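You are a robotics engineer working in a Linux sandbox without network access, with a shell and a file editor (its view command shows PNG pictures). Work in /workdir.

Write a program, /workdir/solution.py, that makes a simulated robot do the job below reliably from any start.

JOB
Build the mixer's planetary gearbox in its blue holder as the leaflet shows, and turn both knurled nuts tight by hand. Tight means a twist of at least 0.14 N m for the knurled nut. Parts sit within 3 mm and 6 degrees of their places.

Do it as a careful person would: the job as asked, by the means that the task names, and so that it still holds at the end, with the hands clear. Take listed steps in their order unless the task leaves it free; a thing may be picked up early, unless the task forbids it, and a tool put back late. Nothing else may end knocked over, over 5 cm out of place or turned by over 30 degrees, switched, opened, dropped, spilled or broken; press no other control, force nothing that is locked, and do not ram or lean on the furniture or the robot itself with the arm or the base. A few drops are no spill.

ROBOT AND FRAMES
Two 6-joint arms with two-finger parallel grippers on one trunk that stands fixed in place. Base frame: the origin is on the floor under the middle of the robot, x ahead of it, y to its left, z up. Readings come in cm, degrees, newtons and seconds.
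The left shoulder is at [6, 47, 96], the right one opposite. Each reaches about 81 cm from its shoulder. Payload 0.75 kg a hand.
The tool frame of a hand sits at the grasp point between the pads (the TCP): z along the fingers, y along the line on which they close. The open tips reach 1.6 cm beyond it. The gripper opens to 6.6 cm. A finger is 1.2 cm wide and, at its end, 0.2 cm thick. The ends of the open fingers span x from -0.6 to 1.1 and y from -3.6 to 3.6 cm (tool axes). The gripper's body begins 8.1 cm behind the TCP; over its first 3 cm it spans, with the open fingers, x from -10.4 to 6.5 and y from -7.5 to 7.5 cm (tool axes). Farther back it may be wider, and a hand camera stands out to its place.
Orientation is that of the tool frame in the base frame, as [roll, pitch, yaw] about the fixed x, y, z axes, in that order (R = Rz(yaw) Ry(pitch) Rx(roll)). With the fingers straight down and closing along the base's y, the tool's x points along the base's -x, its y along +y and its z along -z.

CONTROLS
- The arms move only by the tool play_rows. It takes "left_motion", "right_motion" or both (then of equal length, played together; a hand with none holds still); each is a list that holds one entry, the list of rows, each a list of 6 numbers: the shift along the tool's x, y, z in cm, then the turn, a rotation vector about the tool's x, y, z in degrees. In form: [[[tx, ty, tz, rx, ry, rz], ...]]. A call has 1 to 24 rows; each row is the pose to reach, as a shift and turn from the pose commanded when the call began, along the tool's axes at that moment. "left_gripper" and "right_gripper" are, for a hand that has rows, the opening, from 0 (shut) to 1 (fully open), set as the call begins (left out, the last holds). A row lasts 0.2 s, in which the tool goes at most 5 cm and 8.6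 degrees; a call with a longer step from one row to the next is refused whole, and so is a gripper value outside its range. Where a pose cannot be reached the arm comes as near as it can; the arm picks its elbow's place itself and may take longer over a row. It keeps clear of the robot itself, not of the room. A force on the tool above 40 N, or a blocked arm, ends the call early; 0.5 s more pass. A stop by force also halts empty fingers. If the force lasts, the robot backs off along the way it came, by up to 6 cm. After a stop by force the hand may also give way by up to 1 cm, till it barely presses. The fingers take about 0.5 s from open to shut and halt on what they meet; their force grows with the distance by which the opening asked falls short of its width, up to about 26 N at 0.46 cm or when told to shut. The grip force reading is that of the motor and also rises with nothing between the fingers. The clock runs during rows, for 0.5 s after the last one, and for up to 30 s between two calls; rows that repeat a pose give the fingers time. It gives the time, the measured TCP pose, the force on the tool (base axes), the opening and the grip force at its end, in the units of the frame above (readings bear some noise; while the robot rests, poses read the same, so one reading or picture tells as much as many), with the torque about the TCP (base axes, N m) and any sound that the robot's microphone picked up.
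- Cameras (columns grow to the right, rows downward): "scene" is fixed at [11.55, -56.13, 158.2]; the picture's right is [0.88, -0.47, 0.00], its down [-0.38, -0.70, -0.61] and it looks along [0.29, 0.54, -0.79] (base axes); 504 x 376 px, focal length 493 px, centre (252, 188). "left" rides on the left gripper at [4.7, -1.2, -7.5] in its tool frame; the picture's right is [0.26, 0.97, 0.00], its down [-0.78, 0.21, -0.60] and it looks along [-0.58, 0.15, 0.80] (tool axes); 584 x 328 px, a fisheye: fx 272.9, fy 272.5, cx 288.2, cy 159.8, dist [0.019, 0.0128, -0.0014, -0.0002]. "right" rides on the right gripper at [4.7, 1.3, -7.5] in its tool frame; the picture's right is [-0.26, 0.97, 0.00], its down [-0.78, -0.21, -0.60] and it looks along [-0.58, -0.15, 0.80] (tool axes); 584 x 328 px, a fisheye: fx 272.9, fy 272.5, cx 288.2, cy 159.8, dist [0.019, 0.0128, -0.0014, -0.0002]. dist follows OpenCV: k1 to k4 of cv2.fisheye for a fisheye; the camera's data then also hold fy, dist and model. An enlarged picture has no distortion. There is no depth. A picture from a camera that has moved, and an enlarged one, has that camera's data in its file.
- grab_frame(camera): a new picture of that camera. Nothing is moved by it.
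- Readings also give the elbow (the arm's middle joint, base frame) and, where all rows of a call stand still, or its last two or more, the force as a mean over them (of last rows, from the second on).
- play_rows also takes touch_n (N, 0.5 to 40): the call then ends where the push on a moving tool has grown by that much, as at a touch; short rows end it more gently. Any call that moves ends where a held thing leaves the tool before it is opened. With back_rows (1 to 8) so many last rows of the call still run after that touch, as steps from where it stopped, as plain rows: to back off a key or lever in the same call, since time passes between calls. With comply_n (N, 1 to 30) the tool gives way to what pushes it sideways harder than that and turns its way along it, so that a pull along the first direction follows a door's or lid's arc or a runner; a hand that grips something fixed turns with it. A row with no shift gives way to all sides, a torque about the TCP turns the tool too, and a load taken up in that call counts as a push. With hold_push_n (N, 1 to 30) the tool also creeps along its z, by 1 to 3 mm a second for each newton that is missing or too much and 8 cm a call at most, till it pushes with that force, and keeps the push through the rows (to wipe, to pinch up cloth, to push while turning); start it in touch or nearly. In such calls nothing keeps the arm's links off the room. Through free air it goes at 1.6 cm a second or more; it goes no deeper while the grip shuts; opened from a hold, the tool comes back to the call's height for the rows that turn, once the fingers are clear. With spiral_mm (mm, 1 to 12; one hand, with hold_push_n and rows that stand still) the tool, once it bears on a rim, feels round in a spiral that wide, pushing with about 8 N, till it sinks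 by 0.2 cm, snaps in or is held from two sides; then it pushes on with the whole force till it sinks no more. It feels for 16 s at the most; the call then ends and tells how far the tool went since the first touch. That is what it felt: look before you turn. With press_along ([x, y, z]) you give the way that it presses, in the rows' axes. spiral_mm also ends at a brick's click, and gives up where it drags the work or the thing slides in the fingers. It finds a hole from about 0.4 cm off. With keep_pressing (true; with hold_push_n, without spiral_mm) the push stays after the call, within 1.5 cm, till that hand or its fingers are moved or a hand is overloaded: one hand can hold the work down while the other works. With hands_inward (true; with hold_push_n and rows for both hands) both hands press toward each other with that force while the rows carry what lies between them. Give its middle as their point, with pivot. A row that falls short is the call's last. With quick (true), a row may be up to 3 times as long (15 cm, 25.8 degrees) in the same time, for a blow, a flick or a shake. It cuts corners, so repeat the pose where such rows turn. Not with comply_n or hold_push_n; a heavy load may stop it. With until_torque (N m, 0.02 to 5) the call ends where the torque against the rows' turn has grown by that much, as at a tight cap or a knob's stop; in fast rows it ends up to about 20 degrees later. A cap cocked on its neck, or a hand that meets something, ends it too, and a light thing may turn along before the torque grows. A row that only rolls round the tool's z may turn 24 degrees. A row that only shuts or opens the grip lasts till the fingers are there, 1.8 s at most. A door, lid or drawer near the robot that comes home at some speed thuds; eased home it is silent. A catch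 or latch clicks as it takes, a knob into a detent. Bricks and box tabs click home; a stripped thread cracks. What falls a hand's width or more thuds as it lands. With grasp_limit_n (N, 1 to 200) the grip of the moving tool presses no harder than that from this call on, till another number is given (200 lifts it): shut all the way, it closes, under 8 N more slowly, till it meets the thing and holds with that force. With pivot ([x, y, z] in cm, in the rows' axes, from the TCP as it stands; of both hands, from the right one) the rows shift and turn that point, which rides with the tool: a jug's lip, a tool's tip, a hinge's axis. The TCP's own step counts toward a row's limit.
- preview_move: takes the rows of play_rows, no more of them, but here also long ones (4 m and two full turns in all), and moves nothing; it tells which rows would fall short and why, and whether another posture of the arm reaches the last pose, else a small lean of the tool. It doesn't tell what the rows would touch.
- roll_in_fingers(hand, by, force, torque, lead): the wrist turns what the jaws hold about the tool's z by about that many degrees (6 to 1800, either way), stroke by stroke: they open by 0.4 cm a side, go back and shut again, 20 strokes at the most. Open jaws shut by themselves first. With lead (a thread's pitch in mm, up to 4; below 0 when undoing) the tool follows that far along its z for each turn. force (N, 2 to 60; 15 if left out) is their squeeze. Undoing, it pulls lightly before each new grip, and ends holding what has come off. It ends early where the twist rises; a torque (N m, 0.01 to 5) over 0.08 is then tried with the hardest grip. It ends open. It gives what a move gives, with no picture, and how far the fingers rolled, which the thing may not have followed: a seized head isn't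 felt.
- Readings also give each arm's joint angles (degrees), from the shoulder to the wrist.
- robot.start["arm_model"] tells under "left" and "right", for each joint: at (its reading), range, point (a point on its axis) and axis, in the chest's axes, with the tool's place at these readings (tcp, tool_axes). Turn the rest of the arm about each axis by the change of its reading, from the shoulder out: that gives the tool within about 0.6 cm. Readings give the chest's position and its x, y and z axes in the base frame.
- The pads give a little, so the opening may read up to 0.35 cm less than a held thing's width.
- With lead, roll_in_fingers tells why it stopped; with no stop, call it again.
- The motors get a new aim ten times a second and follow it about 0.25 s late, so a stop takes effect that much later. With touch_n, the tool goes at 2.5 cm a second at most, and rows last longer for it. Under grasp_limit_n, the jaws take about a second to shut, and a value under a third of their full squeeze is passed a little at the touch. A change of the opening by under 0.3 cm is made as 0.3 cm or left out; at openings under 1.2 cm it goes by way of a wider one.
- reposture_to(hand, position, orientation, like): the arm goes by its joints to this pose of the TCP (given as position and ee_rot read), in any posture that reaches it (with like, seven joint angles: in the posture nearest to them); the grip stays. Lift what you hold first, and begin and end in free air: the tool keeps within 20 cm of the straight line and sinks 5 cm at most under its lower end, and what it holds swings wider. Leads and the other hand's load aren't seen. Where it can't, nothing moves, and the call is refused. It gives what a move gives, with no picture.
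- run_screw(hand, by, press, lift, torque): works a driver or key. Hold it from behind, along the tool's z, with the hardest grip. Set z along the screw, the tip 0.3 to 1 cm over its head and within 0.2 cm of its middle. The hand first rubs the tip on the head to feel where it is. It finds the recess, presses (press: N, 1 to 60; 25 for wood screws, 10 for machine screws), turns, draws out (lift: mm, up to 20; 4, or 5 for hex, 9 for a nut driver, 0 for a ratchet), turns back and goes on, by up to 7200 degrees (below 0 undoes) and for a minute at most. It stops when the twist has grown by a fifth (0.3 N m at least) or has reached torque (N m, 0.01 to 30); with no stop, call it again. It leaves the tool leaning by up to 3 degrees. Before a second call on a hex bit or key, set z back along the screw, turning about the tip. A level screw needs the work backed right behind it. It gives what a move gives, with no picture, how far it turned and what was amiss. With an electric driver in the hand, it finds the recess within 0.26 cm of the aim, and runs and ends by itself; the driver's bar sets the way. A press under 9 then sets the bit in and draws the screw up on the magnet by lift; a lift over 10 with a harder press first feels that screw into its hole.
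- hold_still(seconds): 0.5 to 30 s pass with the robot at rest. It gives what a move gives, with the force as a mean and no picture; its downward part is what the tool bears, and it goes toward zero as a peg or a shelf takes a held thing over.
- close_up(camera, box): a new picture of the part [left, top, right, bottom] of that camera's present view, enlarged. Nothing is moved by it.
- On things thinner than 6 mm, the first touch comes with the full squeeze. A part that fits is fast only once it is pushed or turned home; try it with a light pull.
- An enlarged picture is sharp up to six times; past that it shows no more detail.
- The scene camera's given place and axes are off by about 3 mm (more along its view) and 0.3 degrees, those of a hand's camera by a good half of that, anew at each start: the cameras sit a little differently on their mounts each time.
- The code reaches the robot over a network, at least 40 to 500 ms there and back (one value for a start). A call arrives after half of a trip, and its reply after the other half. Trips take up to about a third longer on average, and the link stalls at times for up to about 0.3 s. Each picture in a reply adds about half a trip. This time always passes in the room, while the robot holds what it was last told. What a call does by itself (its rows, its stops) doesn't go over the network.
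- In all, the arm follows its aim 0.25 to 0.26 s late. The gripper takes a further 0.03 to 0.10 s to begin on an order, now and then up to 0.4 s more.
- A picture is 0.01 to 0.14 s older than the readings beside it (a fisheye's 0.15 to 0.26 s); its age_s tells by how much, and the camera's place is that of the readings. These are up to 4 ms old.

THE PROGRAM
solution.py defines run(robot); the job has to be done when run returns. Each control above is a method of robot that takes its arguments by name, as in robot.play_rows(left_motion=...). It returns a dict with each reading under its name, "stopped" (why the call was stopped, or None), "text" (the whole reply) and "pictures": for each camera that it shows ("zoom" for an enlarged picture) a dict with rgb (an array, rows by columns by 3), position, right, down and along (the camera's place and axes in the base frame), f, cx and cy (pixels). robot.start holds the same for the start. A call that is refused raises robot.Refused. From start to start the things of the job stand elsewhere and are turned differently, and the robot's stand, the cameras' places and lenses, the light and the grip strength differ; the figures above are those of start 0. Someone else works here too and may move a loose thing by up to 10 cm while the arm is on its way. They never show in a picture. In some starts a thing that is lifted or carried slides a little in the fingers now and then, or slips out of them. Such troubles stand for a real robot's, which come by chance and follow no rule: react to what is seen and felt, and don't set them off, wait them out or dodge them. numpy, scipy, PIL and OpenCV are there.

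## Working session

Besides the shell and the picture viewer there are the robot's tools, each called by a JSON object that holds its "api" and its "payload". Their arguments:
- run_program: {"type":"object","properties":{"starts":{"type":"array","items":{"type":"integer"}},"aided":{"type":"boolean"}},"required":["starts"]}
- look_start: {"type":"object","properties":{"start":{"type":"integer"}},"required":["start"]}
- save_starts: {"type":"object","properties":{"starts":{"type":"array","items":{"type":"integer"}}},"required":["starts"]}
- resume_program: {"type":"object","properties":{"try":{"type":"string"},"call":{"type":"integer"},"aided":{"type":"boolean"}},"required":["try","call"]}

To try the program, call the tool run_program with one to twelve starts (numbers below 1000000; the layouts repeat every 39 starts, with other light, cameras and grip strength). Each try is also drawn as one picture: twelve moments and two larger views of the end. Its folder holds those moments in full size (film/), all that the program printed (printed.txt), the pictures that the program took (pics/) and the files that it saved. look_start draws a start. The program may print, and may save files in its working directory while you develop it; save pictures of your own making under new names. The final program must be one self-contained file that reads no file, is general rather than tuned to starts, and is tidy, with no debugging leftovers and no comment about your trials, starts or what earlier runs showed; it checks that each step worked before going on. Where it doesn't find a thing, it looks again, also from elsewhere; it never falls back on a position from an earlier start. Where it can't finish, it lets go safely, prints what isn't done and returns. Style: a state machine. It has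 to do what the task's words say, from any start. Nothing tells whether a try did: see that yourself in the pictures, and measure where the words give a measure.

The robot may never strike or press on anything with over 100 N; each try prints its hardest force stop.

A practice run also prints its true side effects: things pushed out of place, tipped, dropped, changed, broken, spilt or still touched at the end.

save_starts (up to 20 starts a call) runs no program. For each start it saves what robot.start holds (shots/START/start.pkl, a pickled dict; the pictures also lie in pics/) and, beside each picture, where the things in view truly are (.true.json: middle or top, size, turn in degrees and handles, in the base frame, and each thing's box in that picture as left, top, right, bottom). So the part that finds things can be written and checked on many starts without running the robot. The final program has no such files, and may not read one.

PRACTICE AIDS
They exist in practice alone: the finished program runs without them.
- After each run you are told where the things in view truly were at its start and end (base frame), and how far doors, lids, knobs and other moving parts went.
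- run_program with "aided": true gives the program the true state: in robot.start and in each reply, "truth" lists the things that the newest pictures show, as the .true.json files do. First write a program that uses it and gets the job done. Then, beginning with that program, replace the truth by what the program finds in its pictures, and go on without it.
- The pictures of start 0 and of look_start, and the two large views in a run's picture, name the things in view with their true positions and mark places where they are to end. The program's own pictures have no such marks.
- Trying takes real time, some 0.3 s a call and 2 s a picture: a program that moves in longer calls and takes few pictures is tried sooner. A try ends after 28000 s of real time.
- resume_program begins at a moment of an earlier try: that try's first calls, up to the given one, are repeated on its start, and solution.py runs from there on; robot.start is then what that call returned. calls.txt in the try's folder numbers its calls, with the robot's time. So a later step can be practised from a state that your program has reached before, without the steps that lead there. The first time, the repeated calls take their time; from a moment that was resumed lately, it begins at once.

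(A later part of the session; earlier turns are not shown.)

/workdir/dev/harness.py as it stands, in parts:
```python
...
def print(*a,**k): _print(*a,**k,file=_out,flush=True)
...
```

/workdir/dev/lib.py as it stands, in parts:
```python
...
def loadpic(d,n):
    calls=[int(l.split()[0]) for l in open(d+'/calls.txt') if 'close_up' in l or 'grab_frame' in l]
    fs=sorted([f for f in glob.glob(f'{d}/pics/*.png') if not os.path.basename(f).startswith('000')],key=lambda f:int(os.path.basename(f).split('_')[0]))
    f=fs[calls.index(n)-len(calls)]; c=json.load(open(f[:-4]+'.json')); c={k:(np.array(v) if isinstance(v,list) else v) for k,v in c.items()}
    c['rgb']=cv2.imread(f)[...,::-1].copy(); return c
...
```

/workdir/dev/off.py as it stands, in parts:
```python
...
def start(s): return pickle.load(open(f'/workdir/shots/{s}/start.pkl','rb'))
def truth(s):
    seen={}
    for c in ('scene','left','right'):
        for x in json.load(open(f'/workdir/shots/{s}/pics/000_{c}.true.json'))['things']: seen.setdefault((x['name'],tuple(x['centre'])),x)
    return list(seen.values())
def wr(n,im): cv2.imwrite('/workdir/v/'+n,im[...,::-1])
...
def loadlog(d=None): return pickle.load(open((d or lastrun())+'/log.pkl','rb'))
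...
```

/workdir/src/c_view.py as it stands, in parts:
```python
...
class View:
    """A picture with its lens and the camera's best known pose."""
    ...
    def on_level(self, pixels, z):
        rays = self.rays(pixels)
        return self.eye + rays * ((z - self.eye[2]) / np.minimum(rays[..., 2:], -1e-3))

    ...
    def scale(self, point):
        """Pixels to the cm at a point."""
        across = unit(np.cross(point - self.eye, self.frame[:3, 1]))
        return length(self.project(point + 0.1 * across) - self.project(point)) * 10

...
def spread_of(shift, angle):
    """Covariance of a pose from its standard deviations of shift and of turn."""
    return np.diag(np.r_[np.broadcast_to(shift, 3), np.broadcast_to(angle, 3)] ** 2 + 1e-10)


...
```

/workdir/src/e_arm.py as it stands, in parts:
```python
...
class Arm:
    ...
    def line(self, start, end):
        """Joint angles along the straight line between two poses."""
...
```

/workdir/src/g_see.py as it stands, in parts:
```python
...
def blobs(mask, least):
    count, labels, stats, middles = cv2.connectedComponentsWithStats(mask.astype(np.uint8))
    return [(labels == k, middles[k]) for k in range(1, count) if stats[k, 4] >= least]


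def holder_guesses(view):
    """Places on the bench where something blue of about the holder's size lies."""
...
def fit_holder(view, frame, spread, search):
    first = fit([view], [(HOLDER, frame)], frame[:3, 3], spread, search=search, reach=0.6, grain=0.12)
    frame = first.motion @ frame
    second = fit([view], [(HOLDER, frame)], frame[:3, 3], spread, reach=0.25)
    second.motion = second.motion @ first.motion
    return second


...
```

```bash
cd /workdir; cat dev/harness.py dev/t1.py dev/lib.py; cat dev/t4.py; cat tile.py
```

```text
# ---- development harness ----
import pickle, time, os, traceback
np.set_printoptions(precision=2, suppress=True, linewidth=220)
class DBG: n=0; views=[]; log=[]; robot=None; t0=time.time(); truth={}; last=None
_print=print; _out=open('notes.txt','w')
def print(*a,**k): _print(*a,**k,file=_out,flush=True)
def note(*a):
    print('%d:'%DBG.n, *[('%.2f'%x if isinstance(x,(float,np.floating)) else x) for x in a])
class Proxy:
    def __init__(s,r): s._r=r; s.start=r.start; s.Refused=r.Refused; s._truth(r.start)
    def _truth(s,r):
        if r.get('truth'): DBG.last=r['truth']
    def __getattr__(s,name):
        f=getattr(s._r,name)
        def call(**k):
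            DBG.n+=1; r=f(**k); s._truth(r)
            ex=[l for l in r['text'].split('\n') if not l.startswith(('left_','right_','chest','time_s','truth')) and 'joints allow' not in l and 'cx and cy' not in l and 'stops so far' not in l]
            if ex and name not in('close_up','grab_frame'): print('%d: !!'%DBG.n,name,ex)
            DBG.log.append(dict(n=DBG.n,name=name,args=k,r={a:b for a,b in r.items() if a not in('pictures','text')}))
            return r
        return call
_init=View.__init__
def _vinit(s,picture,frame=None):
    _init(s,picture,frame); s.n=DBG.n; s.marks=[]; s.meta={k:v for k,v in picture.items() if k!='rgb'}
    flush_views(); DBG.views.append(s)
View.__init__=_vinit
def flush_views(keep=3):
    while len(DBG.views)>keep:
        v=DBG.views.pop(0)
        if not v.marks: continue
        im=cv2.resize((255*(v.rgb/255.)**.8).astype(np.uint8),None,fx=1.5,fy=1.5,interpolation=cv2.INTER_CUBIC)
        for k,px in enumerate(v.marks[-4:]):
            for u in (px+.5)*1.5-.5: cv2.circle(im,tuple(np.round(u*16).astype(int).tolist()),13,[(255,0,0),(0,255,255),(255,0,255),(255,255,0)][k],-1,cv2.LINE_AA,4)
        cv2.imwrite('dbg_%04d.jpg'%v.n,im[...,::-1])
_fit=fit
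def fit(views,bodies,pivot,spread,others=(),*a,**k):
    r=_fit(views,bodies,pivot,spread,others,*a,**k)
    for v in views:
        key=tuple(id(b[0]) for b in bodies); px=v.edges([(s,r.motion@f) for s,f in bodies],others)[1]
        if getattr(v,'key',None)==key:
            if r.match>=v.best: v.marks[-1]=px; v.best=r.match
        else: v.marks.append(px); v.key=key; v.best=r.match
        DBG.log.append(dict(fit=v.n,meta=v.meta,frame=v.frame,bodies=[(shape_name(s),f) for s,f in bodies],others=[(shape_name(s),f,g) for s,f,g in [*others,*v.blockers]],motion=r.motion,match=r.match))
    return r
KINDS_BY={'gearbox housing':HOUSING,'large ball bearing':LARGE_BEARING,'output carrier':OUTPUT_CARRIER,'steel planet gear':STEEL_PLANET,'tall black ring gear':TALL_RING,'black planet carrier':BLACK_CARRIER,'bronze planet gear':BRONZE_PLANET,'short bronze ring gear':SHORT_RING,'motor pinion':PINION,'gearbox end cover':COVER,'small ball bearing':SMALL_BEARING,'knurled nut':NUT}
def shape_name(s):
    for n,k in globals().items():
        if k is s or (isinstance(k,Kind) and k.shape is s): return n
    return round(2*abs(s.corners[0][0][1]),1) if len(s.corners)==6 else None
def true_thing(x):
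    k=KINDS_BY[x['name']]; return Thing(k,pose([*x['centre'][:2],x['foot_top_z'][0]],yaw=x['yaw']+90*k.eared))
def show_truth(kind):
    for x in DBG.last or []:
        if KINDS_BY.get(x['name']) is kind: print('   truth',x['centre'],x['foot_top_z'],'yaw',x['yaw'],'tilt',x['tilt'])
def dump(job):
    flush_views(0); pickle.dump(DBG.log,open('log.pkl','wb')); _print('real %.0f s, cpu %.0f s, calls %d'%(time.time()-DBG.t0,time.process_time(),DBG.n))
_drive=Arm.drive
def _d(s,path,**k):
    q0=s.angles.copy(); l0=s.lead; pl=s.play.copy()
    try: return _drive(s,path,**k)
    finally: DBG.log.append(dict(drive=DBG.n,arm=s.name,q0=q0,lead0=l0,aim=np.array(path[-1]),q=s.angles.copy(),lead=s.lead,lag=s.lag.copy(),play=pl,force=s.force,n=len(path)))
Arm.drive=_d
class _P(pickle.Pickler):
    def persistent_id(s,o):
        if isinstance(o,Proxy): return ('robot',)
        if isinstance(o,(Kind,enum.Enum)) or (isinstance(o,Shape) and o is HOLDER) or (isinstance(o,type) and o.__module__==__name__):
            if isinstance(o,enum.Enum): return ('e',type(o).__name__,o.name)
            for n,k in globals().items():
                if k is o: return ('g',n)
        if isinstance(o,View): return ('view',getattr(o,'role','scene'),o.meta)
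class _U(pickle.Unpickler):
    def persistent_load(s,p):
        if p[0]=='robot': return DBG.robot
        if p[0]=='g': return globals()[p[1]]
        if p[0]=='e': return globals()[p[1]][p[2]]
        return View({**p[2],'rgb':np.zeros((328,584,3) if p[2].get('model')=='fisheye' else (376,504,3),np.uint8)})
def checkpoint(job):
    with open('state_%04d.pkl'%DBG.n,'wb') as f: _P(f).dump((DBG.n,job))
def restore():
    import io,base64
    DBG.n,job=_U(io.BytesIO(base64.b64decode(RESUME))).load(); return job
RESUME=None
UPTO=16
def judge(job,thing,step):
    xs=[x for x in DBG.last if KINDS_BY.get(x['name']) is thing.kind]
    x=min(xs,key=lambda x:length(np.array(x['centre'])-thing.middle),default=None)
    if x is None: print('   no truth'); return True
    print('   TRUTH',x['centre'],x['foot_top_z'],'tilt',x['tilt'],'seat z %.2f'%job.seat(step)[2,3])
    return x['tilt']<4 and abs(x['foot_top_z'][0]-job.seat(step)[2,3])<.35
def refresh(job,thing):
    for arm in job.arms: job.park(arm)
    job.scene_view()
    known=[t for t in job.world.things if t is not thing]
    xs=[true_thing(x) for x in DBG.last if KINDS_BY.get(x['name']) is thing.kind]
    xs=[t for t in xs if all(length(t.middle-k.middle)>1.2 or k.kind is not t.kind for k in known)]
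    thing.frame=xs[0].frame
def run(robot):
    DBG.robot=robot=Proxy(robot); job=restore() if RESUME else Job(robot)
    try:
        if not RESUME:
            for arm in job.arms: job.park(arm)
            job.find_holder(); w=job.world; note(w.holder[:3,3]); w.add_leaflet(w.holder[1,3]-26,w.holder[1,3]+24)
            seen={}
            for x in robot.start['truth']+DBG.last:
                if x['name'] in KINDS_BY: seen[x['name'],tuple(x['centre'])]=x
            w.things=[true_thing(x) for x in seen.values()]; print(len(w.things))
            job.calibrate(); checkpoint(job)
        w=job.world
        get=lambda k:[t for t in w.things if t.kind is k and not t.fitted][0]
        for step in STEPS[len(job.built):UPTO]:
            thing=get(step.kind)
            for attempt in range(3):
                plan=plan_transfer(w,job.arms,thing,shifted(job.seat(step),UP*step.release),step.entry+3); print('==',thing.kind.name,plan.arm.name,plan.lean,plan.pick_yaw,plan.place_yaw,plan.cost)
                try: job.pick(thing,plan); job.place(thing,plan,step); break
                except Trouble as e:
                    note('TROUBLE',e); show_truth(thing.kind)
                    if plan.arm.asked==0 and plan.arm.opening>.3 and plan.arm.tool[2,3]>79: raise
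                    plan.arm.grip(min(6.6,thing.kind.width+1)); plan.arm.slide(shifted(plan.arm.tool,UP*4)); refresh(job,thing)
            else: break
            note(thing.frame[:3,3]); checkpoint(job)
            if not judge(job,thing,step): break
        _print('built',len(job.built))
    except Exception: traceback.print_exc()
    finally: dump(job)
import sys,glob,pickle,json,os; sys.path.insert(0,'/workdir'); sys.path.insert(0,'/workdir/dev')
from off import *
for _f in sorted(glob.glob('/workdir/src/*.py')): exec(compile(open(_f).read(),_f,'exec'))
def draw(view,bodies,others=(),z=1.0,col=(255,0,0),im=None,gamma=.8):
    if im is None:
        im=cv2.resize((255*(view.rgb/255.)**gamma).astype(np.uint8),None,fx=z,fy=z,interpolation=cv2.INTER_CUBIC)
    _,px,_=view.edges(bodies,others)
    for u in (px+.5)*z-.5: cv2.circle(im,tuple(np.round(u*16).astype(int)),12,col,-1,cv2.LINE_AA,4)
    return im
def shapefit(build,par,free,obs,prior,rounds=4,verbose=True):
    """obs: list of [view, frame]; fits the free parameters of build(par) and each frame"""
    par=dict(par)
    for it in range(rounds):
        sh=build(par); n=len(free); A=np.eye(n)*4; b=np.zeros(n); ms=[]
        sp=sh.spacing
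        for o in obs:
            v,T=o
            f=fit([v],[(sh,T)],T[:3,3],prior,reach=.15 if it<2 else .08); o[1]=T=f.motion@T; ms.append(f.match)
            eye=carry(inverse(T),v.eye); L,_=sh.edges(eye); pts,px,nr=v.edges([(sh,T)])
            if len(pts)<10: continue
            from scipy.spatial import cKDTree
            idx=cKDTree(carry(T,L)).query(pts)[1]
            Jp=np.zeros((len(pts),n))
            for k,name in enumerate(free):
                for e in (1e-4,-1e-4):
                    L2,_=build({**par,name:par[name]+e}).edges(eye)
                    if len(L2)==len(L): Jp[:,k]=((v.project(carry(T,L2[idx]))-px)*nr).sum(1)/e; break
            Jc=np.einsum('nk,nkj->nj',nr,pixel_rates(v,pts,T[:3,3]))
            w=int(max(3,(.1 if it<rounds-3 else .04)*v.scale(T[:3,3])))
            pl,cl=v.steps_across(px,nr,w); lk=cl*np.exp(-.5*(pl/(w/2.5))**2); lk/=lk.sum(1,keepdims=True)+.2
            W=lk.sum(1); r=(lk*pl).sum(1)
            C=(Jc.T*W)@Jc+np.linalg.inv(prior)*4; B=(Jp.T*W)@Jc
            A+=(Jp.T*W)@Jp-B@np.linalg.solve(C,B.T); b+=Jp.T@r-B@np.linalg.solve(C,Jc.T@r)
        dp=np.linalg.solve(A,b)
        for k,name in enumerate(free): par[name]+=dp[k]
    if verbose: print(' '.join(f'{k}={par[k]:.3f}' for k in free),'match %.2f'%np.mean(ms))
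    return par
def loadpic(d,n):
    calls=[int(l.split()[0]) for l in open(d+'/calls.txt') if 'close_up' in l or 'grab_frame' in l]
    fs=sorted([f for f in glob.glob(f'{d}/pics/*.png') if not os.path.basename(f).startswith('000')],key=lambda f:int(os.path.basename(f).split('_')[0]))
    f=fs[calls.index(n)-len(calls)]; c=json.load(open(f[:-4]+'.json')); c={k:(np.array(v) if isinstance(v,list) else v) for k,v in c.items()}
    c['rgb']=cv2.imread(f)[...,::-1].copy(); return c
def logged_views(d,name,least=.5):
    """last fit of each picture whose only body is this kind: [view, frame]"""
    out={}
    for l in loadlog(d):
        if 'fit' in l and [b[0] for b in l['bodies']]==[name] and l['match']>least: out[l['fit']]=l
    obs=[]
    for n,l in out.items():
        v=View(loadpic(d,n),l['frame']); v.n=n
        g=lambda s:fingers(s) if isinstance(s,float) else (globals()[s].shape if isinstance(globals()[s],Kind) else globals()[s])
        v.blockers=[(g(s),f,gr) for s,f,gr in l['others'] if s is not None]
        obs.append([v,l['motion']@l['bodies'][0][1]])
    return obs
def radial(v,T,z,r0,r1,at=(0,0),least=4,a=np.arange(0,360,4.)):
    r=np.arange(r0,r1,.008)
    P=carry(T,(heading(a)[:,None]*r[None,:,None]+[*at,z]).reshape(-1,3)); px=v.project(P).reshape(len(a),len(r),2)
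    S=v.sample(px); g=length(np.diff(S,axis=1)); ok=v.sees(P).reshape(len(a),len(r))[:,1:]
    g=(g*ok).sum(0)/(ok.sum(0)+1e-9); rr=r[1:]-.004
    pk=[i for i in range(1,len(g)-1) if g[i]>g[i-1] and g[i]>=g[i+1] and g[i]>least]
    return ' '.join('%.3f(%d)'%(rr[i]+.004*(g[i-1]-g[i+1])/(g[i-1]-2*g[i]+g[i+1]),g[i]) for i in pk)
def setup(robot,job):
    for arm in job.arms: job.park(arm)
    job.scene_view(); H=robot.start['pictures']['scene']
    job.find_holder(); w=job.world; w.add_leaflet(w.holder[1,3]-26,w.holder[1,3]+24)
    seen={}
    for x in robot.start['truth']+DBG.last:
        if x['name'] in KINDS_BY: seen[x['name'],tuple(x['centre'])]=x
    w.things=[true_thing(x) for x in seen.values()]
    job.calibrate()
def run(robot):
    DBG.robot=robot=Proxy(robot); job=Job(robot)
    try:
        setup(robot,job); w=job.world; F=[]
        for arm in job.arms:
            job.use(arm); done=0
            for thing in w.things:
                kind=thing.kind
                if kind not in (LARGE_BEARING,SMALL_BEARING,STEEL_PLANET) or done>=4: continue
                st=stances(w,arm,kind,thing.frame,open_for(kind),5,thing)
                for lean in (-30,-10,20):
                    c=[(v,k[1]) for k,v in st.items() if k[0]==lean and v<.5]
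                    if not c or done>=4: continue
                    yaw=min(c)[1]+yaw_of(thing.frame); done+=1
                    target=lambda h=0: shifted(thing.frame@grasp(kind,lean,yaw-yaw_of(thing.frame)),UP*h)
                    arm.correction=np.eye(4)
                    try:
                        travel(arm,target(3),**{arm.name+'_gripper':1.}); job.locate(arm,thing,1.5); arm.grip(open_for(kind))
                    except Trouble as e: note(e); continue
                    arm.slide(target(1),.4); job.locate(arm,thing,.4); arm.settle(target(.3),within=.15); tr=[]; base=[]
                    for k in range(16):
                        m=arm.miss(target(),PINCH); m[2]=-.15; arm.approach(m,PINCH)
                        low=carry(arm.tool,np.vstack(fingers(round(arm.opening,1)).corners))[:,2].min()-BENCH
                        tr.append('%.2f:%.0f'%(low,arm.force[2])); base.append(arm.force[2])
                        if k>2 and base[-1]>np.median(base[:3])+5: break
                    print('TOUCH',arm.name,kind.name,lean,'mount',(inverse(arm.mount@inverse(arm.given_mount)))[:3,3],*tr[-6:])
                    arm.slide(target(4),.3)
            travel(arm,shifted(arm.tool,UP*8))
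            for o in (6.6,4,1.4):
                arm.grip(o); v=arm.look(carry(arm.tool,[.3,0,1]),4.5); F.append((arm.name,arm.opening,v.meta,v.rgb,arm.given_mount,arm.mount))
            arm.grip(6.6)
        pickle.dump(F,open('F.pkl','wb'))
    except Exception: traceback.print_exc()
    finally: dump(job)
#!/usr/bin/env python3
"""tile.py out cols scale files... : contact sheet"""
import sys, cv2, numpy as np, os
def tile(ims, cols, scale=1.0, labels=None):
    ims=[cv2.resize(i,None,fx=scale,fy=scale,interpolation=cv2.INTER_AREA if scale<1 else cv2.INTER_CUBIC) if scale!=1 else i for i in ims]
    H=max(i.shape[0] for i in ims); W=max(i.shape[1] for i in ims)
    rows=(len(ims)+cols-1)//cols
    o=np.zeros((rows*H,cols*W,3),np.uint8)
    for k,i in enumerate(ims):
        if i.ndim==2: i=cv2.cvtColor(i,cv2.COLOR_GRAY2BGR)
        y,x=(k//cols)*H,(k%cols)*W
        o[y:y+i.shape[0],x:x+i.shape[1]]=i
        if labels: 
            cv2.putText(o,labels[k],(x+3,y+14),0,0.45,(0,0,0),3); cv2.putText(o,labels[k],(x+3,y+14),0,0.45,(0,255,255),1)
    return o
if __name__=='__main__':
    out,cols,scale=sys.argv[1],int(sys.argv[2]),float(sys.argv[3])
    fs=sys.argv[4:]
    cv2.imwrite(out,tile([cv2.imread(f) for f in fs],cols,scale,[os.path.basename(f)[:-4] for f in fs]))
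```

View /workdir/start0/pics/000_scene.png

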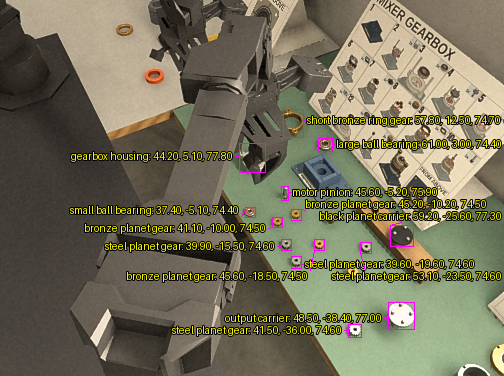

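```bash
cd /workdir; cat dev/off.py; ls runs | tail -20; ls shots/0 shots/0/pics; ls runs/023_start2* | head -50; python3 - <<'P'
import json
t=json.load(open('/workdir/shots/0/pics/000_scene.true.json'))
print(json.dumps(t)[:3000])
P
```

```text
import sys; sys.path.insert(0,'/workdir'); sys.path.insert(0,'/workdir/dev')
from base import *
from tile import tile
import json, glob
def ortho(c,z,x0,x1,y0,y1,res):
    xs=np.arange(x1,x0,-res); ys=np.arange(y1,y0,-res)
    P=np.stack(np.broadcast_arrays(xs[:,None],ys[None,:],np.full((1,1),z)),-1)
    uv=project(c,P).astype(np.float32)-0.5
    return cv2.remap(c['rgb'],uv[...,0],uv[...,1],cv2.INTER_LINEAR)
def start(s): return pickle.load(open(f'/workdir/shots/{s}/start.pkl','rb'))
def truth(s):
    seen={}
    for c in ('scene','left','right'):
        for x in json.load(open(f'/workdir/shots/{s}/pics/000_{c}.true.json'))['things']: seen.setdefault((x['name'],tuple(x['centre'])),x)
    return list(seen.values())
def wr(n,im): cv2.imwrite('/workdir/v/'+n,im[...,::-1])
def lastrun(k=1): return sorted(glob.glob('/workdir/runs/*'),key=lambda d:int(d.split('/')[-1].split('_')[0]))[-k]
def loadlog(d=None): return pickle.load(open((d or lastrun())+'/log.pkl','rb'))
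def planeview(c,O,U,V,u0,u1,v0,v1,res,grid=1.0,gamma=1.0):
    us=np.arange(u0,u1,res); vs=np.arange(v1,v0,-res)
    P=np.asarray(O)+us[None,:,None]*np.asarray(U)+vs[:,None,None]*np.asarray(V)
    uv=project(c,P).astype(np.float32)-0.5
    im=cv2.remap(c['rgb'],uv[...,0],uv[...,1],cv2.INTER_CUBIC)
    im=(255*(im/255.)**gamma).astype(np.uint8)
    if grid:
        o=im.copy()
        for u in np.arange(np.ceil(u0/grid),u1/grid)*grid:
            x=int(round((u-u0)/res)); cv2.line(o,(x,0),(x,len(vs)),(255,0,0) if abs(u)<1e-6 else (0,0,255),1); cv2.putText(im,'%g'%round(u,2),(x+1,12),0,.4,(255,255,0))
        for v in np.arange(np.ceil(v0/grid),v1/grid)*grid:
            y=int(round((v1-v)/res)); cv2.line(o,(0,y),(len(us),y),(255,0,0) if abs(v)<1e-6 else (0,0,255),1); cv2.putText(im,'%g'%round(v,2),(0,y-1),0,.4,(255,255,0))
        im=cv2.addWeighted(im,.7,o,.3,0)
    return im
def pics(L): return {l['tag']:(list(l['r']['pictures'].values())[0],l['state']) for l in L if l['r']['pictures']}
def spose(st,h): return np.array(st[h+'_position']),rpy(st[h+'_ee_rot'])
018_start1
018_start2
019_start1
019_start2
019_start3
019_start4
020_start1
020_start2
021_start1
021_start2
022_start1
022_start2
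022_start3
023_start1
023_start16
023_start2
023_start7
024_start1
024_start16
024_start2
shots/0:
pics
start.pkl

shots/0/pics:
000_left.json
000_left.png
000_left.true.json
000_right.json
000_right.png
000_right.true.json
000_scene.json
000_scene.png
000_scene.true.json
calls.txt
dbg_0004.jpg
dbg_0006.jpg
dbg_0009.jpg
dbg_0011.jpg
dbg_0013.jpg
dbg_0016.jpg
dbg_0018.jpg
dbg_0019.jpg
dbg_0023.jpg
dbg_0026.jpg
dbg_0029.jpg
dbg_0031.jpg
dbg_0033.jpg
dbg_0036.jpg
dbg_0038.jpg
dbg_0039.jpg
dbg_0043.jpg
dbg_0047.jpg
dbg_0050.jpg
dbg_0066.jpg
dbg_0069.jpg
dbg_0078.jpg
dbg_0081.jpg
dbg_0090.jpg
dbg_0103.jpg
dbg_0108.jpg
dbg_0111.jpg
dbg_0114.jpg
dbg_0123.jpg
dbg_0126.jpg
dbg_0129.jpg
dbg_0137.jpg
dbg_0142.jpg
dbg_0145.jpg
dbg_0148.jpg
dbg_0157.jpg
dbg_0160.jpg
dbg_0170.jpg
dbg_0197.jpg
dbg_0202.jpg
dbg_0205.jpg
dbg_0208.jpg
dbg_0221.jpg
dbg_0224.jpg
dbg_0228.jpg
dbg_0234.jpg
dbg_0239.jpg
dbg_0241.jpg
dbg_0244.jpg
{"time_s": 0.0, "things": [{"name": "gearbox housing", "centre": [44.2, 5.1, 77.8], "size": [8.1, 5.6, 7.5], "yaw": -60.0, "tilt": 0, "foot_top_z": [74.0, 81.5], "box": [239, 143, 265, 172]}, {"name": "large ball bearing", "centre": [61.0, 3.0, 74.4], "size": [3.2, 3.2, 0.9], "yaw": 16.0, "tilt": 0, "foot_top_z": [74.0, 74.9], "box": [318, 138, 332, 151]}, {"name": "output carrier", "centre": [48.5, -38.4, 77.0], "size": [4.3, 4.3, 6.0], "yaw": 148.0, "tilt": 0, "foot_top_z": [74.0, 80.0], "box": [388, 302, 414, 329]}, {"name": "black planet carrier", "centre": [59.2, -25.6, 77.3], "size": [4.3, 4.3, 2.6], "yaw": -87.0, "tilt": 0, "foot_top_z": [76.0, 78.6], "box": [390, 225, 413, 246]}, {"name": "motor pinion", "centre": [45.6, -5.2, 75.9], "size": [1.1, 1.1, 3.8], "yaw": -52.0, "tilt": 0, "foot_top_z": [74.0, 77.8], "box": [281, 186, 288, 200]}, {"name": "steel planet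 gear", "centre": [39.9, -15.5, 74.6], "size": [1.7, 1.7, 1.2], "yaw": 39.0, "tilt": 0, "foot_top_z": [74.0, 75.2], "box": [281, 239, 291, 250]}, {"name": "steel planet gear", "centre": [39.6, -19.6, 74.6], "size": [1.7, 1.7, 1.2], "yaw": -122.0, "tilt": 0, "foot_top_z": [74.0, 75.2], "box": [291, 256, 301, 268]}, {"name": "steel planet gear", "centre": [53.1, -23.5, 74.6], "size": [1.7, 1.7, 1.2], "yaw": -108.0, "tilt": 0, "foot_top_z": [74.0, 75.2], "box": [360, 242, 371, 253]}, {"name": "steel planet gear", "centre": [41.5, -36.0, 74.6], "size": [1.7, 1.7, 1.2], "yaw": 80.0, "tilt": 0, "foot_top_z": [74.0, 75.2], "box": [348, 324, 361, 337]}, {"name": "bronze planet gear", "centre": [45.2, -10.2, 74.5], "size": [1.7, 1.7, 0.9], "yaw": -110.0, "tilt": 0, "foot_top_z": [74.0, 74.9], "box": [291, 209, 301, 220]}, {"name": "bronze planet gear", "centre": [41.1, -10.0, 74.5], "size": [1.7, 1.7, 0.9], "yaw": -37.0, "tilt": 0, "foot_top_z": [74.0, 74.9], "box": [272, 217, 282, 227]}, {"name": "bronze planet gear", "centre": [45.6, -18.5, 74.5], "size": [1.7, 1.7, 0.9], "yaw": -70.0, "tilt": 0, "foot_top_z": [74.0, 74.9], "box": [314, 239, 324, 250]}, {"name": "tall black ring gear", "centre": [42.6, 21.2, 75.0], "size": [8.1, 5.6, 2.0], "yaw": 146.0, "tilt": 0, "foot_top_z": [74.0, 76.0]}, {"name": "short bronze ring gear", "centre": [57.8, 12.5, 74.7], "size": [8.1, 5.6, 1.4], "yaw": -108.0, "tilt": 0, "foot_top_z": [74.0, 75.4], "box": [283, 109, 303, 137]}, {"name": "gearbox end cover", "centre": [64.3, 27.4, 74.8], "size": [8.1, 5.6, 1.6], "yaw": 60.0, "tilt": 0, "foot_top_z": [74.0, 75.6]}, {"name": "small ball bearing", "centre": [37.4, -5.1, 74.4], "size": [2.2, 2.2, 0.7], "yaw": -64.0, "tilt": 0, "foot_top_z": [74.0, 74.7], "box": [245, 207, 255, 217]}]}
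```

```bash
cd /workdir; python3 tile.py v/a.png 3 1 $(for s in 1 2 3 4 5 6 7 8 9; do cp shots/$s/pics/000_scene.png v/s$s.png; echo v/s$s.png; done); cat runs/023_start2/calls.txt | head -12; ls runs/023_start2/pics | head
```

```text
1 4.1 s play_rows
2 8.0 s play_rows
3 8.3 s grab_frame
4 8.7 s close_up
5 13.6 s play_rows
6 13.8 s close_up
7 14.3 s close_up
8 17.2 s play_rows
9 17.4 s close_up
10 22.2 s play_rows
11 22.4 s close_up
12 26.4 s play_rows
000_left.json
000_left.png
000_right.json
000_right.png
000_scene.json
000_scene.png
004_scene.json
004_scene.png
005_zoom.json
005_zoom.png
```

View /workdir/v/a.png

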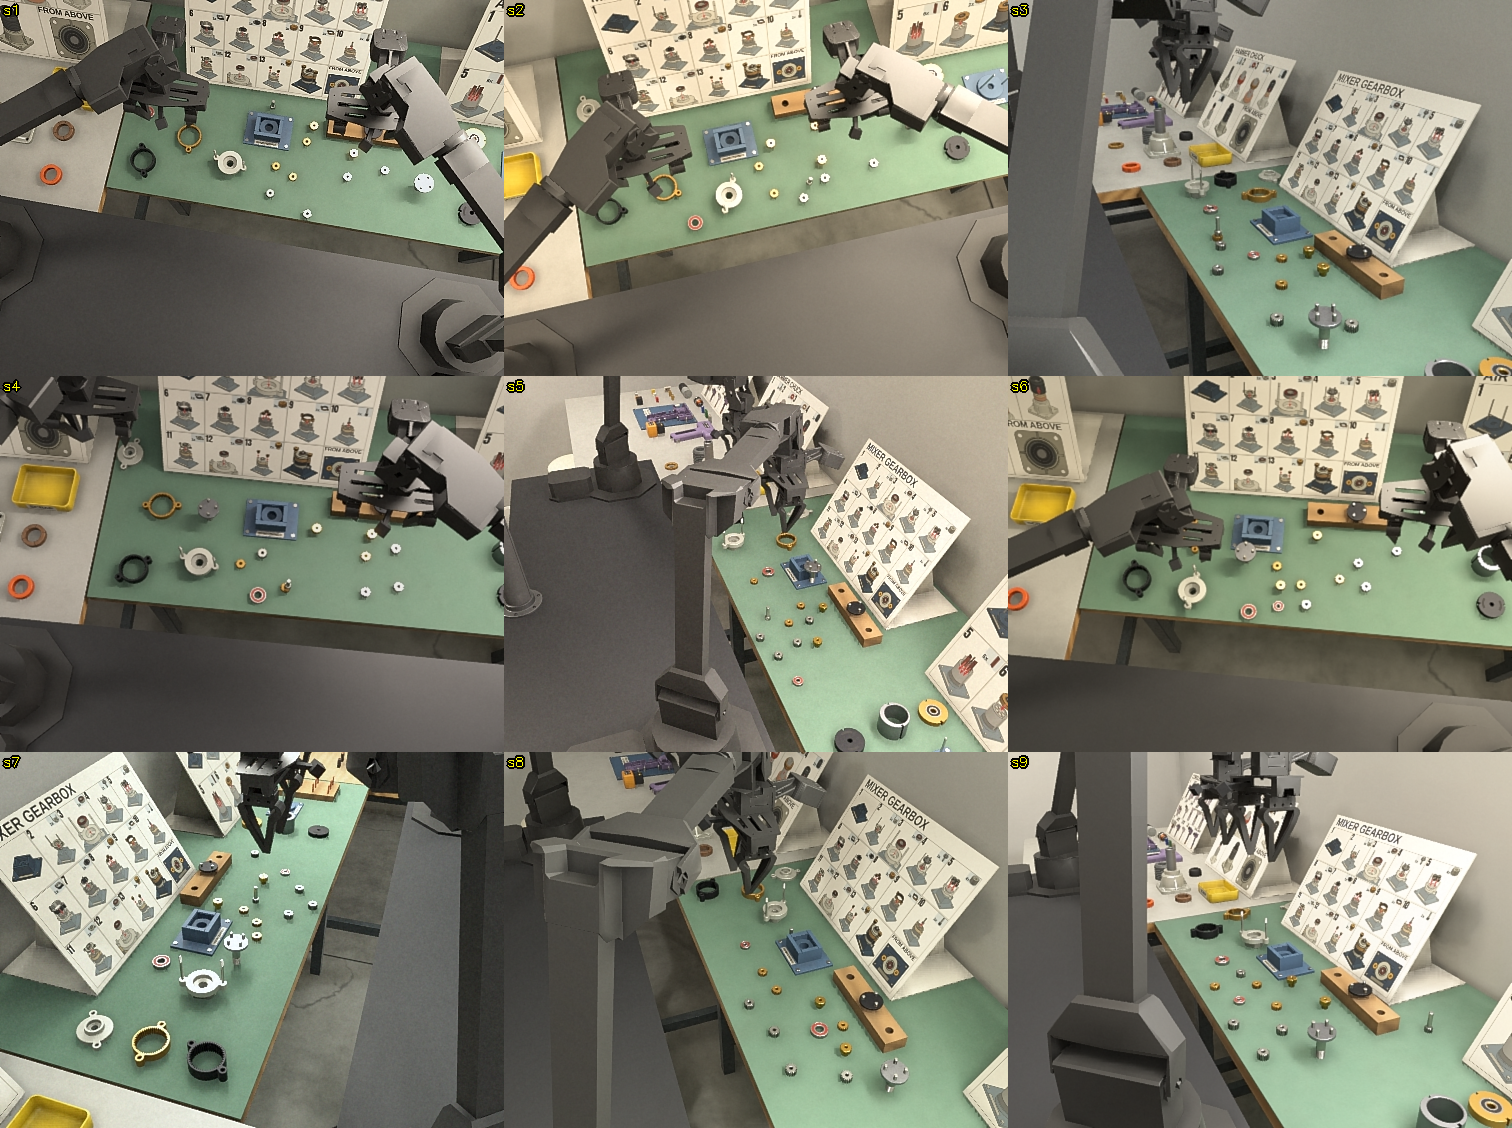

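```bash
cd /workdir; cat runs/023_start2/pics/004_scene.json; echo; cat runs/023_start2/pics/005_zoom.json; echo; python3 - <<'P'
exec(open('/workdir/dev/lib.py').read())
for s in range(20):
    p=start(s)['pictures']['scene']; print(s,np.round(p['position']),np.round(p['along'],2),round(p['f']),p['rgb'].shape,p.get('model'),p.get('dist'))
L=loadlog('/workdir/runs/023_start2'); print([l['args'] for l in L if l.get('n')==4])
P
```

```text
{"position": [9.53, 2.52, 178.86], "right": [-0.2208, -0.9753, 0.0], "down": [-0.9491, 0.2149, -0.2301], "along": [0.2244, -0.0508, -0.9732], "f": 497.1, "cx": 252.0, "cy": 188.0, "age_s": 0.122}
{"position": [9.53, 2.52, 178.86], "right": [-0.2208, -0.9753, 0.0], "down": [-0.9491, 0.2149, -0.2301], "along": [0.2244, -0.0508, -0.9732], "f": 2296.4, "cx": 372.8, "cy": 395.4, "age_s": 0.124}
0 [ 12. -56. 158.] [ 0.29  0.54 -0.79] 493 (376, 504, 3) None None
1 [  6.  -7. 179.] [ 0.24  0.04 -0.97] 467 (376, 504, 3) None None
2 [ 10.   3. 179.] [ 0.22 -0.05 -0.97] 497 (376, 504, 3) None None
3 [  9. -70. 118.] [ 0.38  0.85 -0.36] 510 (376, 504, 3) None None
4 [  1.   5. 173.] [ 0.33  0.03 -0.94] 516 (376, 504, 3) None None
5 [ -0. -95. 157.] [ 0.26  0.76 -0.6 ] 516 (376, 504, 3) None None
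6 [  2. -16. 173.] [ 0.39  0.04 -0.92] 504 (376, 504, 3) None None
7 [ 16.  71. 134.] [ 0.25 -0.75 -0.62] 509 (376, 504, 3) None None
8 [ 14. -69. 143.] [ 0.26  0.73 -0.64] 492 (376, 504, 3) None None
9 [  4. -77. 120.] [ 0.37  0.83 -0.42] 466 (376, 504, 3) None None
10 [ 15.  66. 136.] [ 0.37 -0.73 -0.57] 470 (376, 504, 3) None None
11 [ -1.  -4. 179.] [ 0.36  0.01 -0.93] 516 (376, 504, 3) None None
12 [-15. -51. 143.] [ 0.49  0.6  -0.63] 487 (376, 504, 3) None None
13 [ 25.  63. 152.] [ 0.24 -0.65 -0.72] 442 (376, 504, 3) None None
14 [ 10.  85. 135.] [ 0.29 -0.77 -0.57] 506 (376, 504, 3) None None
15 [ 16. -69. 141.] [ 0.22  0.76 -0.61] 477 (376, 504, 3) None None
16 [  4. -78. 113.] [ 0.34  0.89 -0.31] 504 (376, 504, 3) None None
17 [ 12.  -8. 180.] [ 0.19  0.05 -0.98] 459 (376, 504, 3) None None
18 [  7. -77. 115.] [ 0.41  0.85 -0.32] 516 (376, 504, 3) None None
19 [ -7. -77. 135.] [ 0.46  0.71 -0.54] 443 (376, 504, 3) None NoneTraceback (most recent call last):
  File "<stdin>", line 4, in <module>
KeyError: 'args'
```

```bash
cd /workdir; python3 - <<'P'
exec(open('/workdir/dev/lib.py').read())
import matplotlib
P
python3 - <<'P'
exec(open('/workdir/dev/lib.py').read())
ims=[]
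H={}
for s in range(20):
    v=View(start(s)['pictures']['scene']); g=holder_guesses(v)
    best=None
    for G in g:
        f=fit_holder(v,G,spread_of([3,3,.01],[.01,.01,1]),5)
        if best is None or f.match>best[0]: best=(f.match,(f.motion@G)[:3,3])
    print(s,len(g),best and (round(best[0],2),best[1].round(1)))
    if best: H[s]=best[1]
im=np.full((520,1100,3),255,np.uint8)
cols={}
for s in H:
    for x in truth(s):
        d=np.array(x['centre'])-H[s]; n=x['name']; cols.setdefault(n,len(cols))
        cv2.putText(im,'ABCDEFGHIJKLMNOP'[cols[n]],(int(500-d[1]*10)-4,int(250-d[0]*10)+4),0,.4,(0,0,0))
for k in range(-50,61,10): cv2.line(im,(500+k*10,0),(500+k*10,520),(200,200,255)); cv2.line(im,(0,250+k*10),(1100,250+k*10),(200,200,255))
wr('a.png',im); print({'ABCDEFGHIJKLMNOP'[v]:k for k,v in cols.items()})
P
```

```text
0 1 (0.74, array([56.4, -4.2, 74. ]))
1 1 (0.77, array([45.7, -4.4, 74. ]))
2 1 (0.79, array([44.8,  0.4, 74. ]))
3 1 (0.67, array([50.5, 11.7, 74. ]))
4 1 (0.76, array([45.5,  5.7, 74. ]))
5 1 (0.58, array([45.6,  1.2, 74. ]))
6 1 (0.69, array([ 50.3, -10.7,  74. ]))
7 1 (0.84, array([50.1,  0. , 74. ]))
8 1 (0.76, array([49.8,  1.9, 74. ]))
9 1 (0.69, array([44.9,  0.3, 74. ]))
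10 1 (0.84, array([55. , -5.8, 74. ]))
11 1 (0.79, array([49.8,  0.4, 74. ]))
12 1 (0.73, array([46.2,  1. , 74. ]))
13 1 (0.79, array([55.5,  0.2, 74. ]))
14 1 (0.8, array([45.8, 11.3, 74. ]))
15 1 (0.7, array([50. ,  5.6, 74. ]))
16 1 (0.68, array([45.1,  5.7, 74. ]))
17 1 (0.39, array([45.8, -4. , 74. ]))
18 1 (0.68, array([50.3,  7.2, 74. ]))
19 1 (0.73, array([ 45.2, -10.3,  74. ]))
{'A': 'gearbox housing', 'B': 'large ball bearing', 'C': 'output carrier', 'D': 'black planet carrier', 'E': 'motor pinion', 'F': 'steel planet gear', 'G': 'bronze planet gear', 'H': 'tall black ring gear', 'I': 'short bronze ring gear', 'J': 'gearbox end cover', 'K': 'small ball bearing', 'L': 'knurled nut'}Traceback (most recent call last):
  File "<stdin>", line 2, in <module>
ModuleNotFoundError: No module named 'matplotlib'
```

View /workdir/v/a.png

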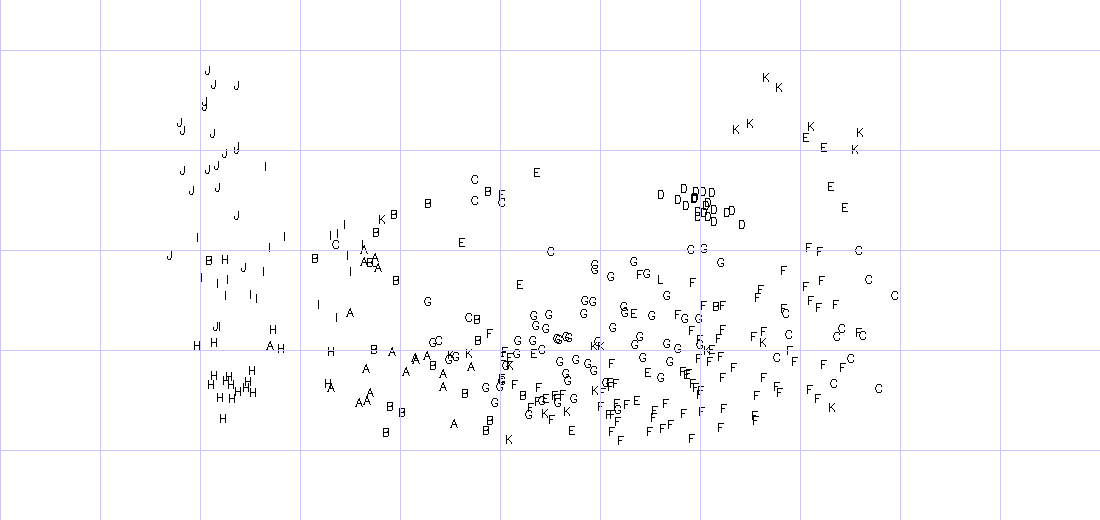

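```bash
cd /workdir; python3 - <<'P'
exec(open('/workdir/dev/lib.py').read())
v=View(loadpic('/workdir/runs/023_start7',3)); r,b,l=np.moveaxis(v.tint,2,0)
m=(b>.15)&(b>r+.13)
for mask,mid in blobs(m,40):
    p=v.on_level(mid,75.5); print(mid,p,mask.sum()/v.scale(p)**2)
red, green, blue = np.moveaxis(np.log(v.smooth + 8), 2, 0)
print((np.stack([red-green,blue-green,green],-1)-v.tint)[0,0])
wr('a.png',np.hstack([v.rgb,np.repeat(m[...,None],3,2).astype(np.uint8)*255,np.clip(128+v.tint*[400,400,0],0,255).astype(np.uint8)]))
P
```

```text
[ 22.16  111.791] [98.965 -9.815 75.5  ] 9.052559992261392
[-0.209 -0.17   5.089]
```

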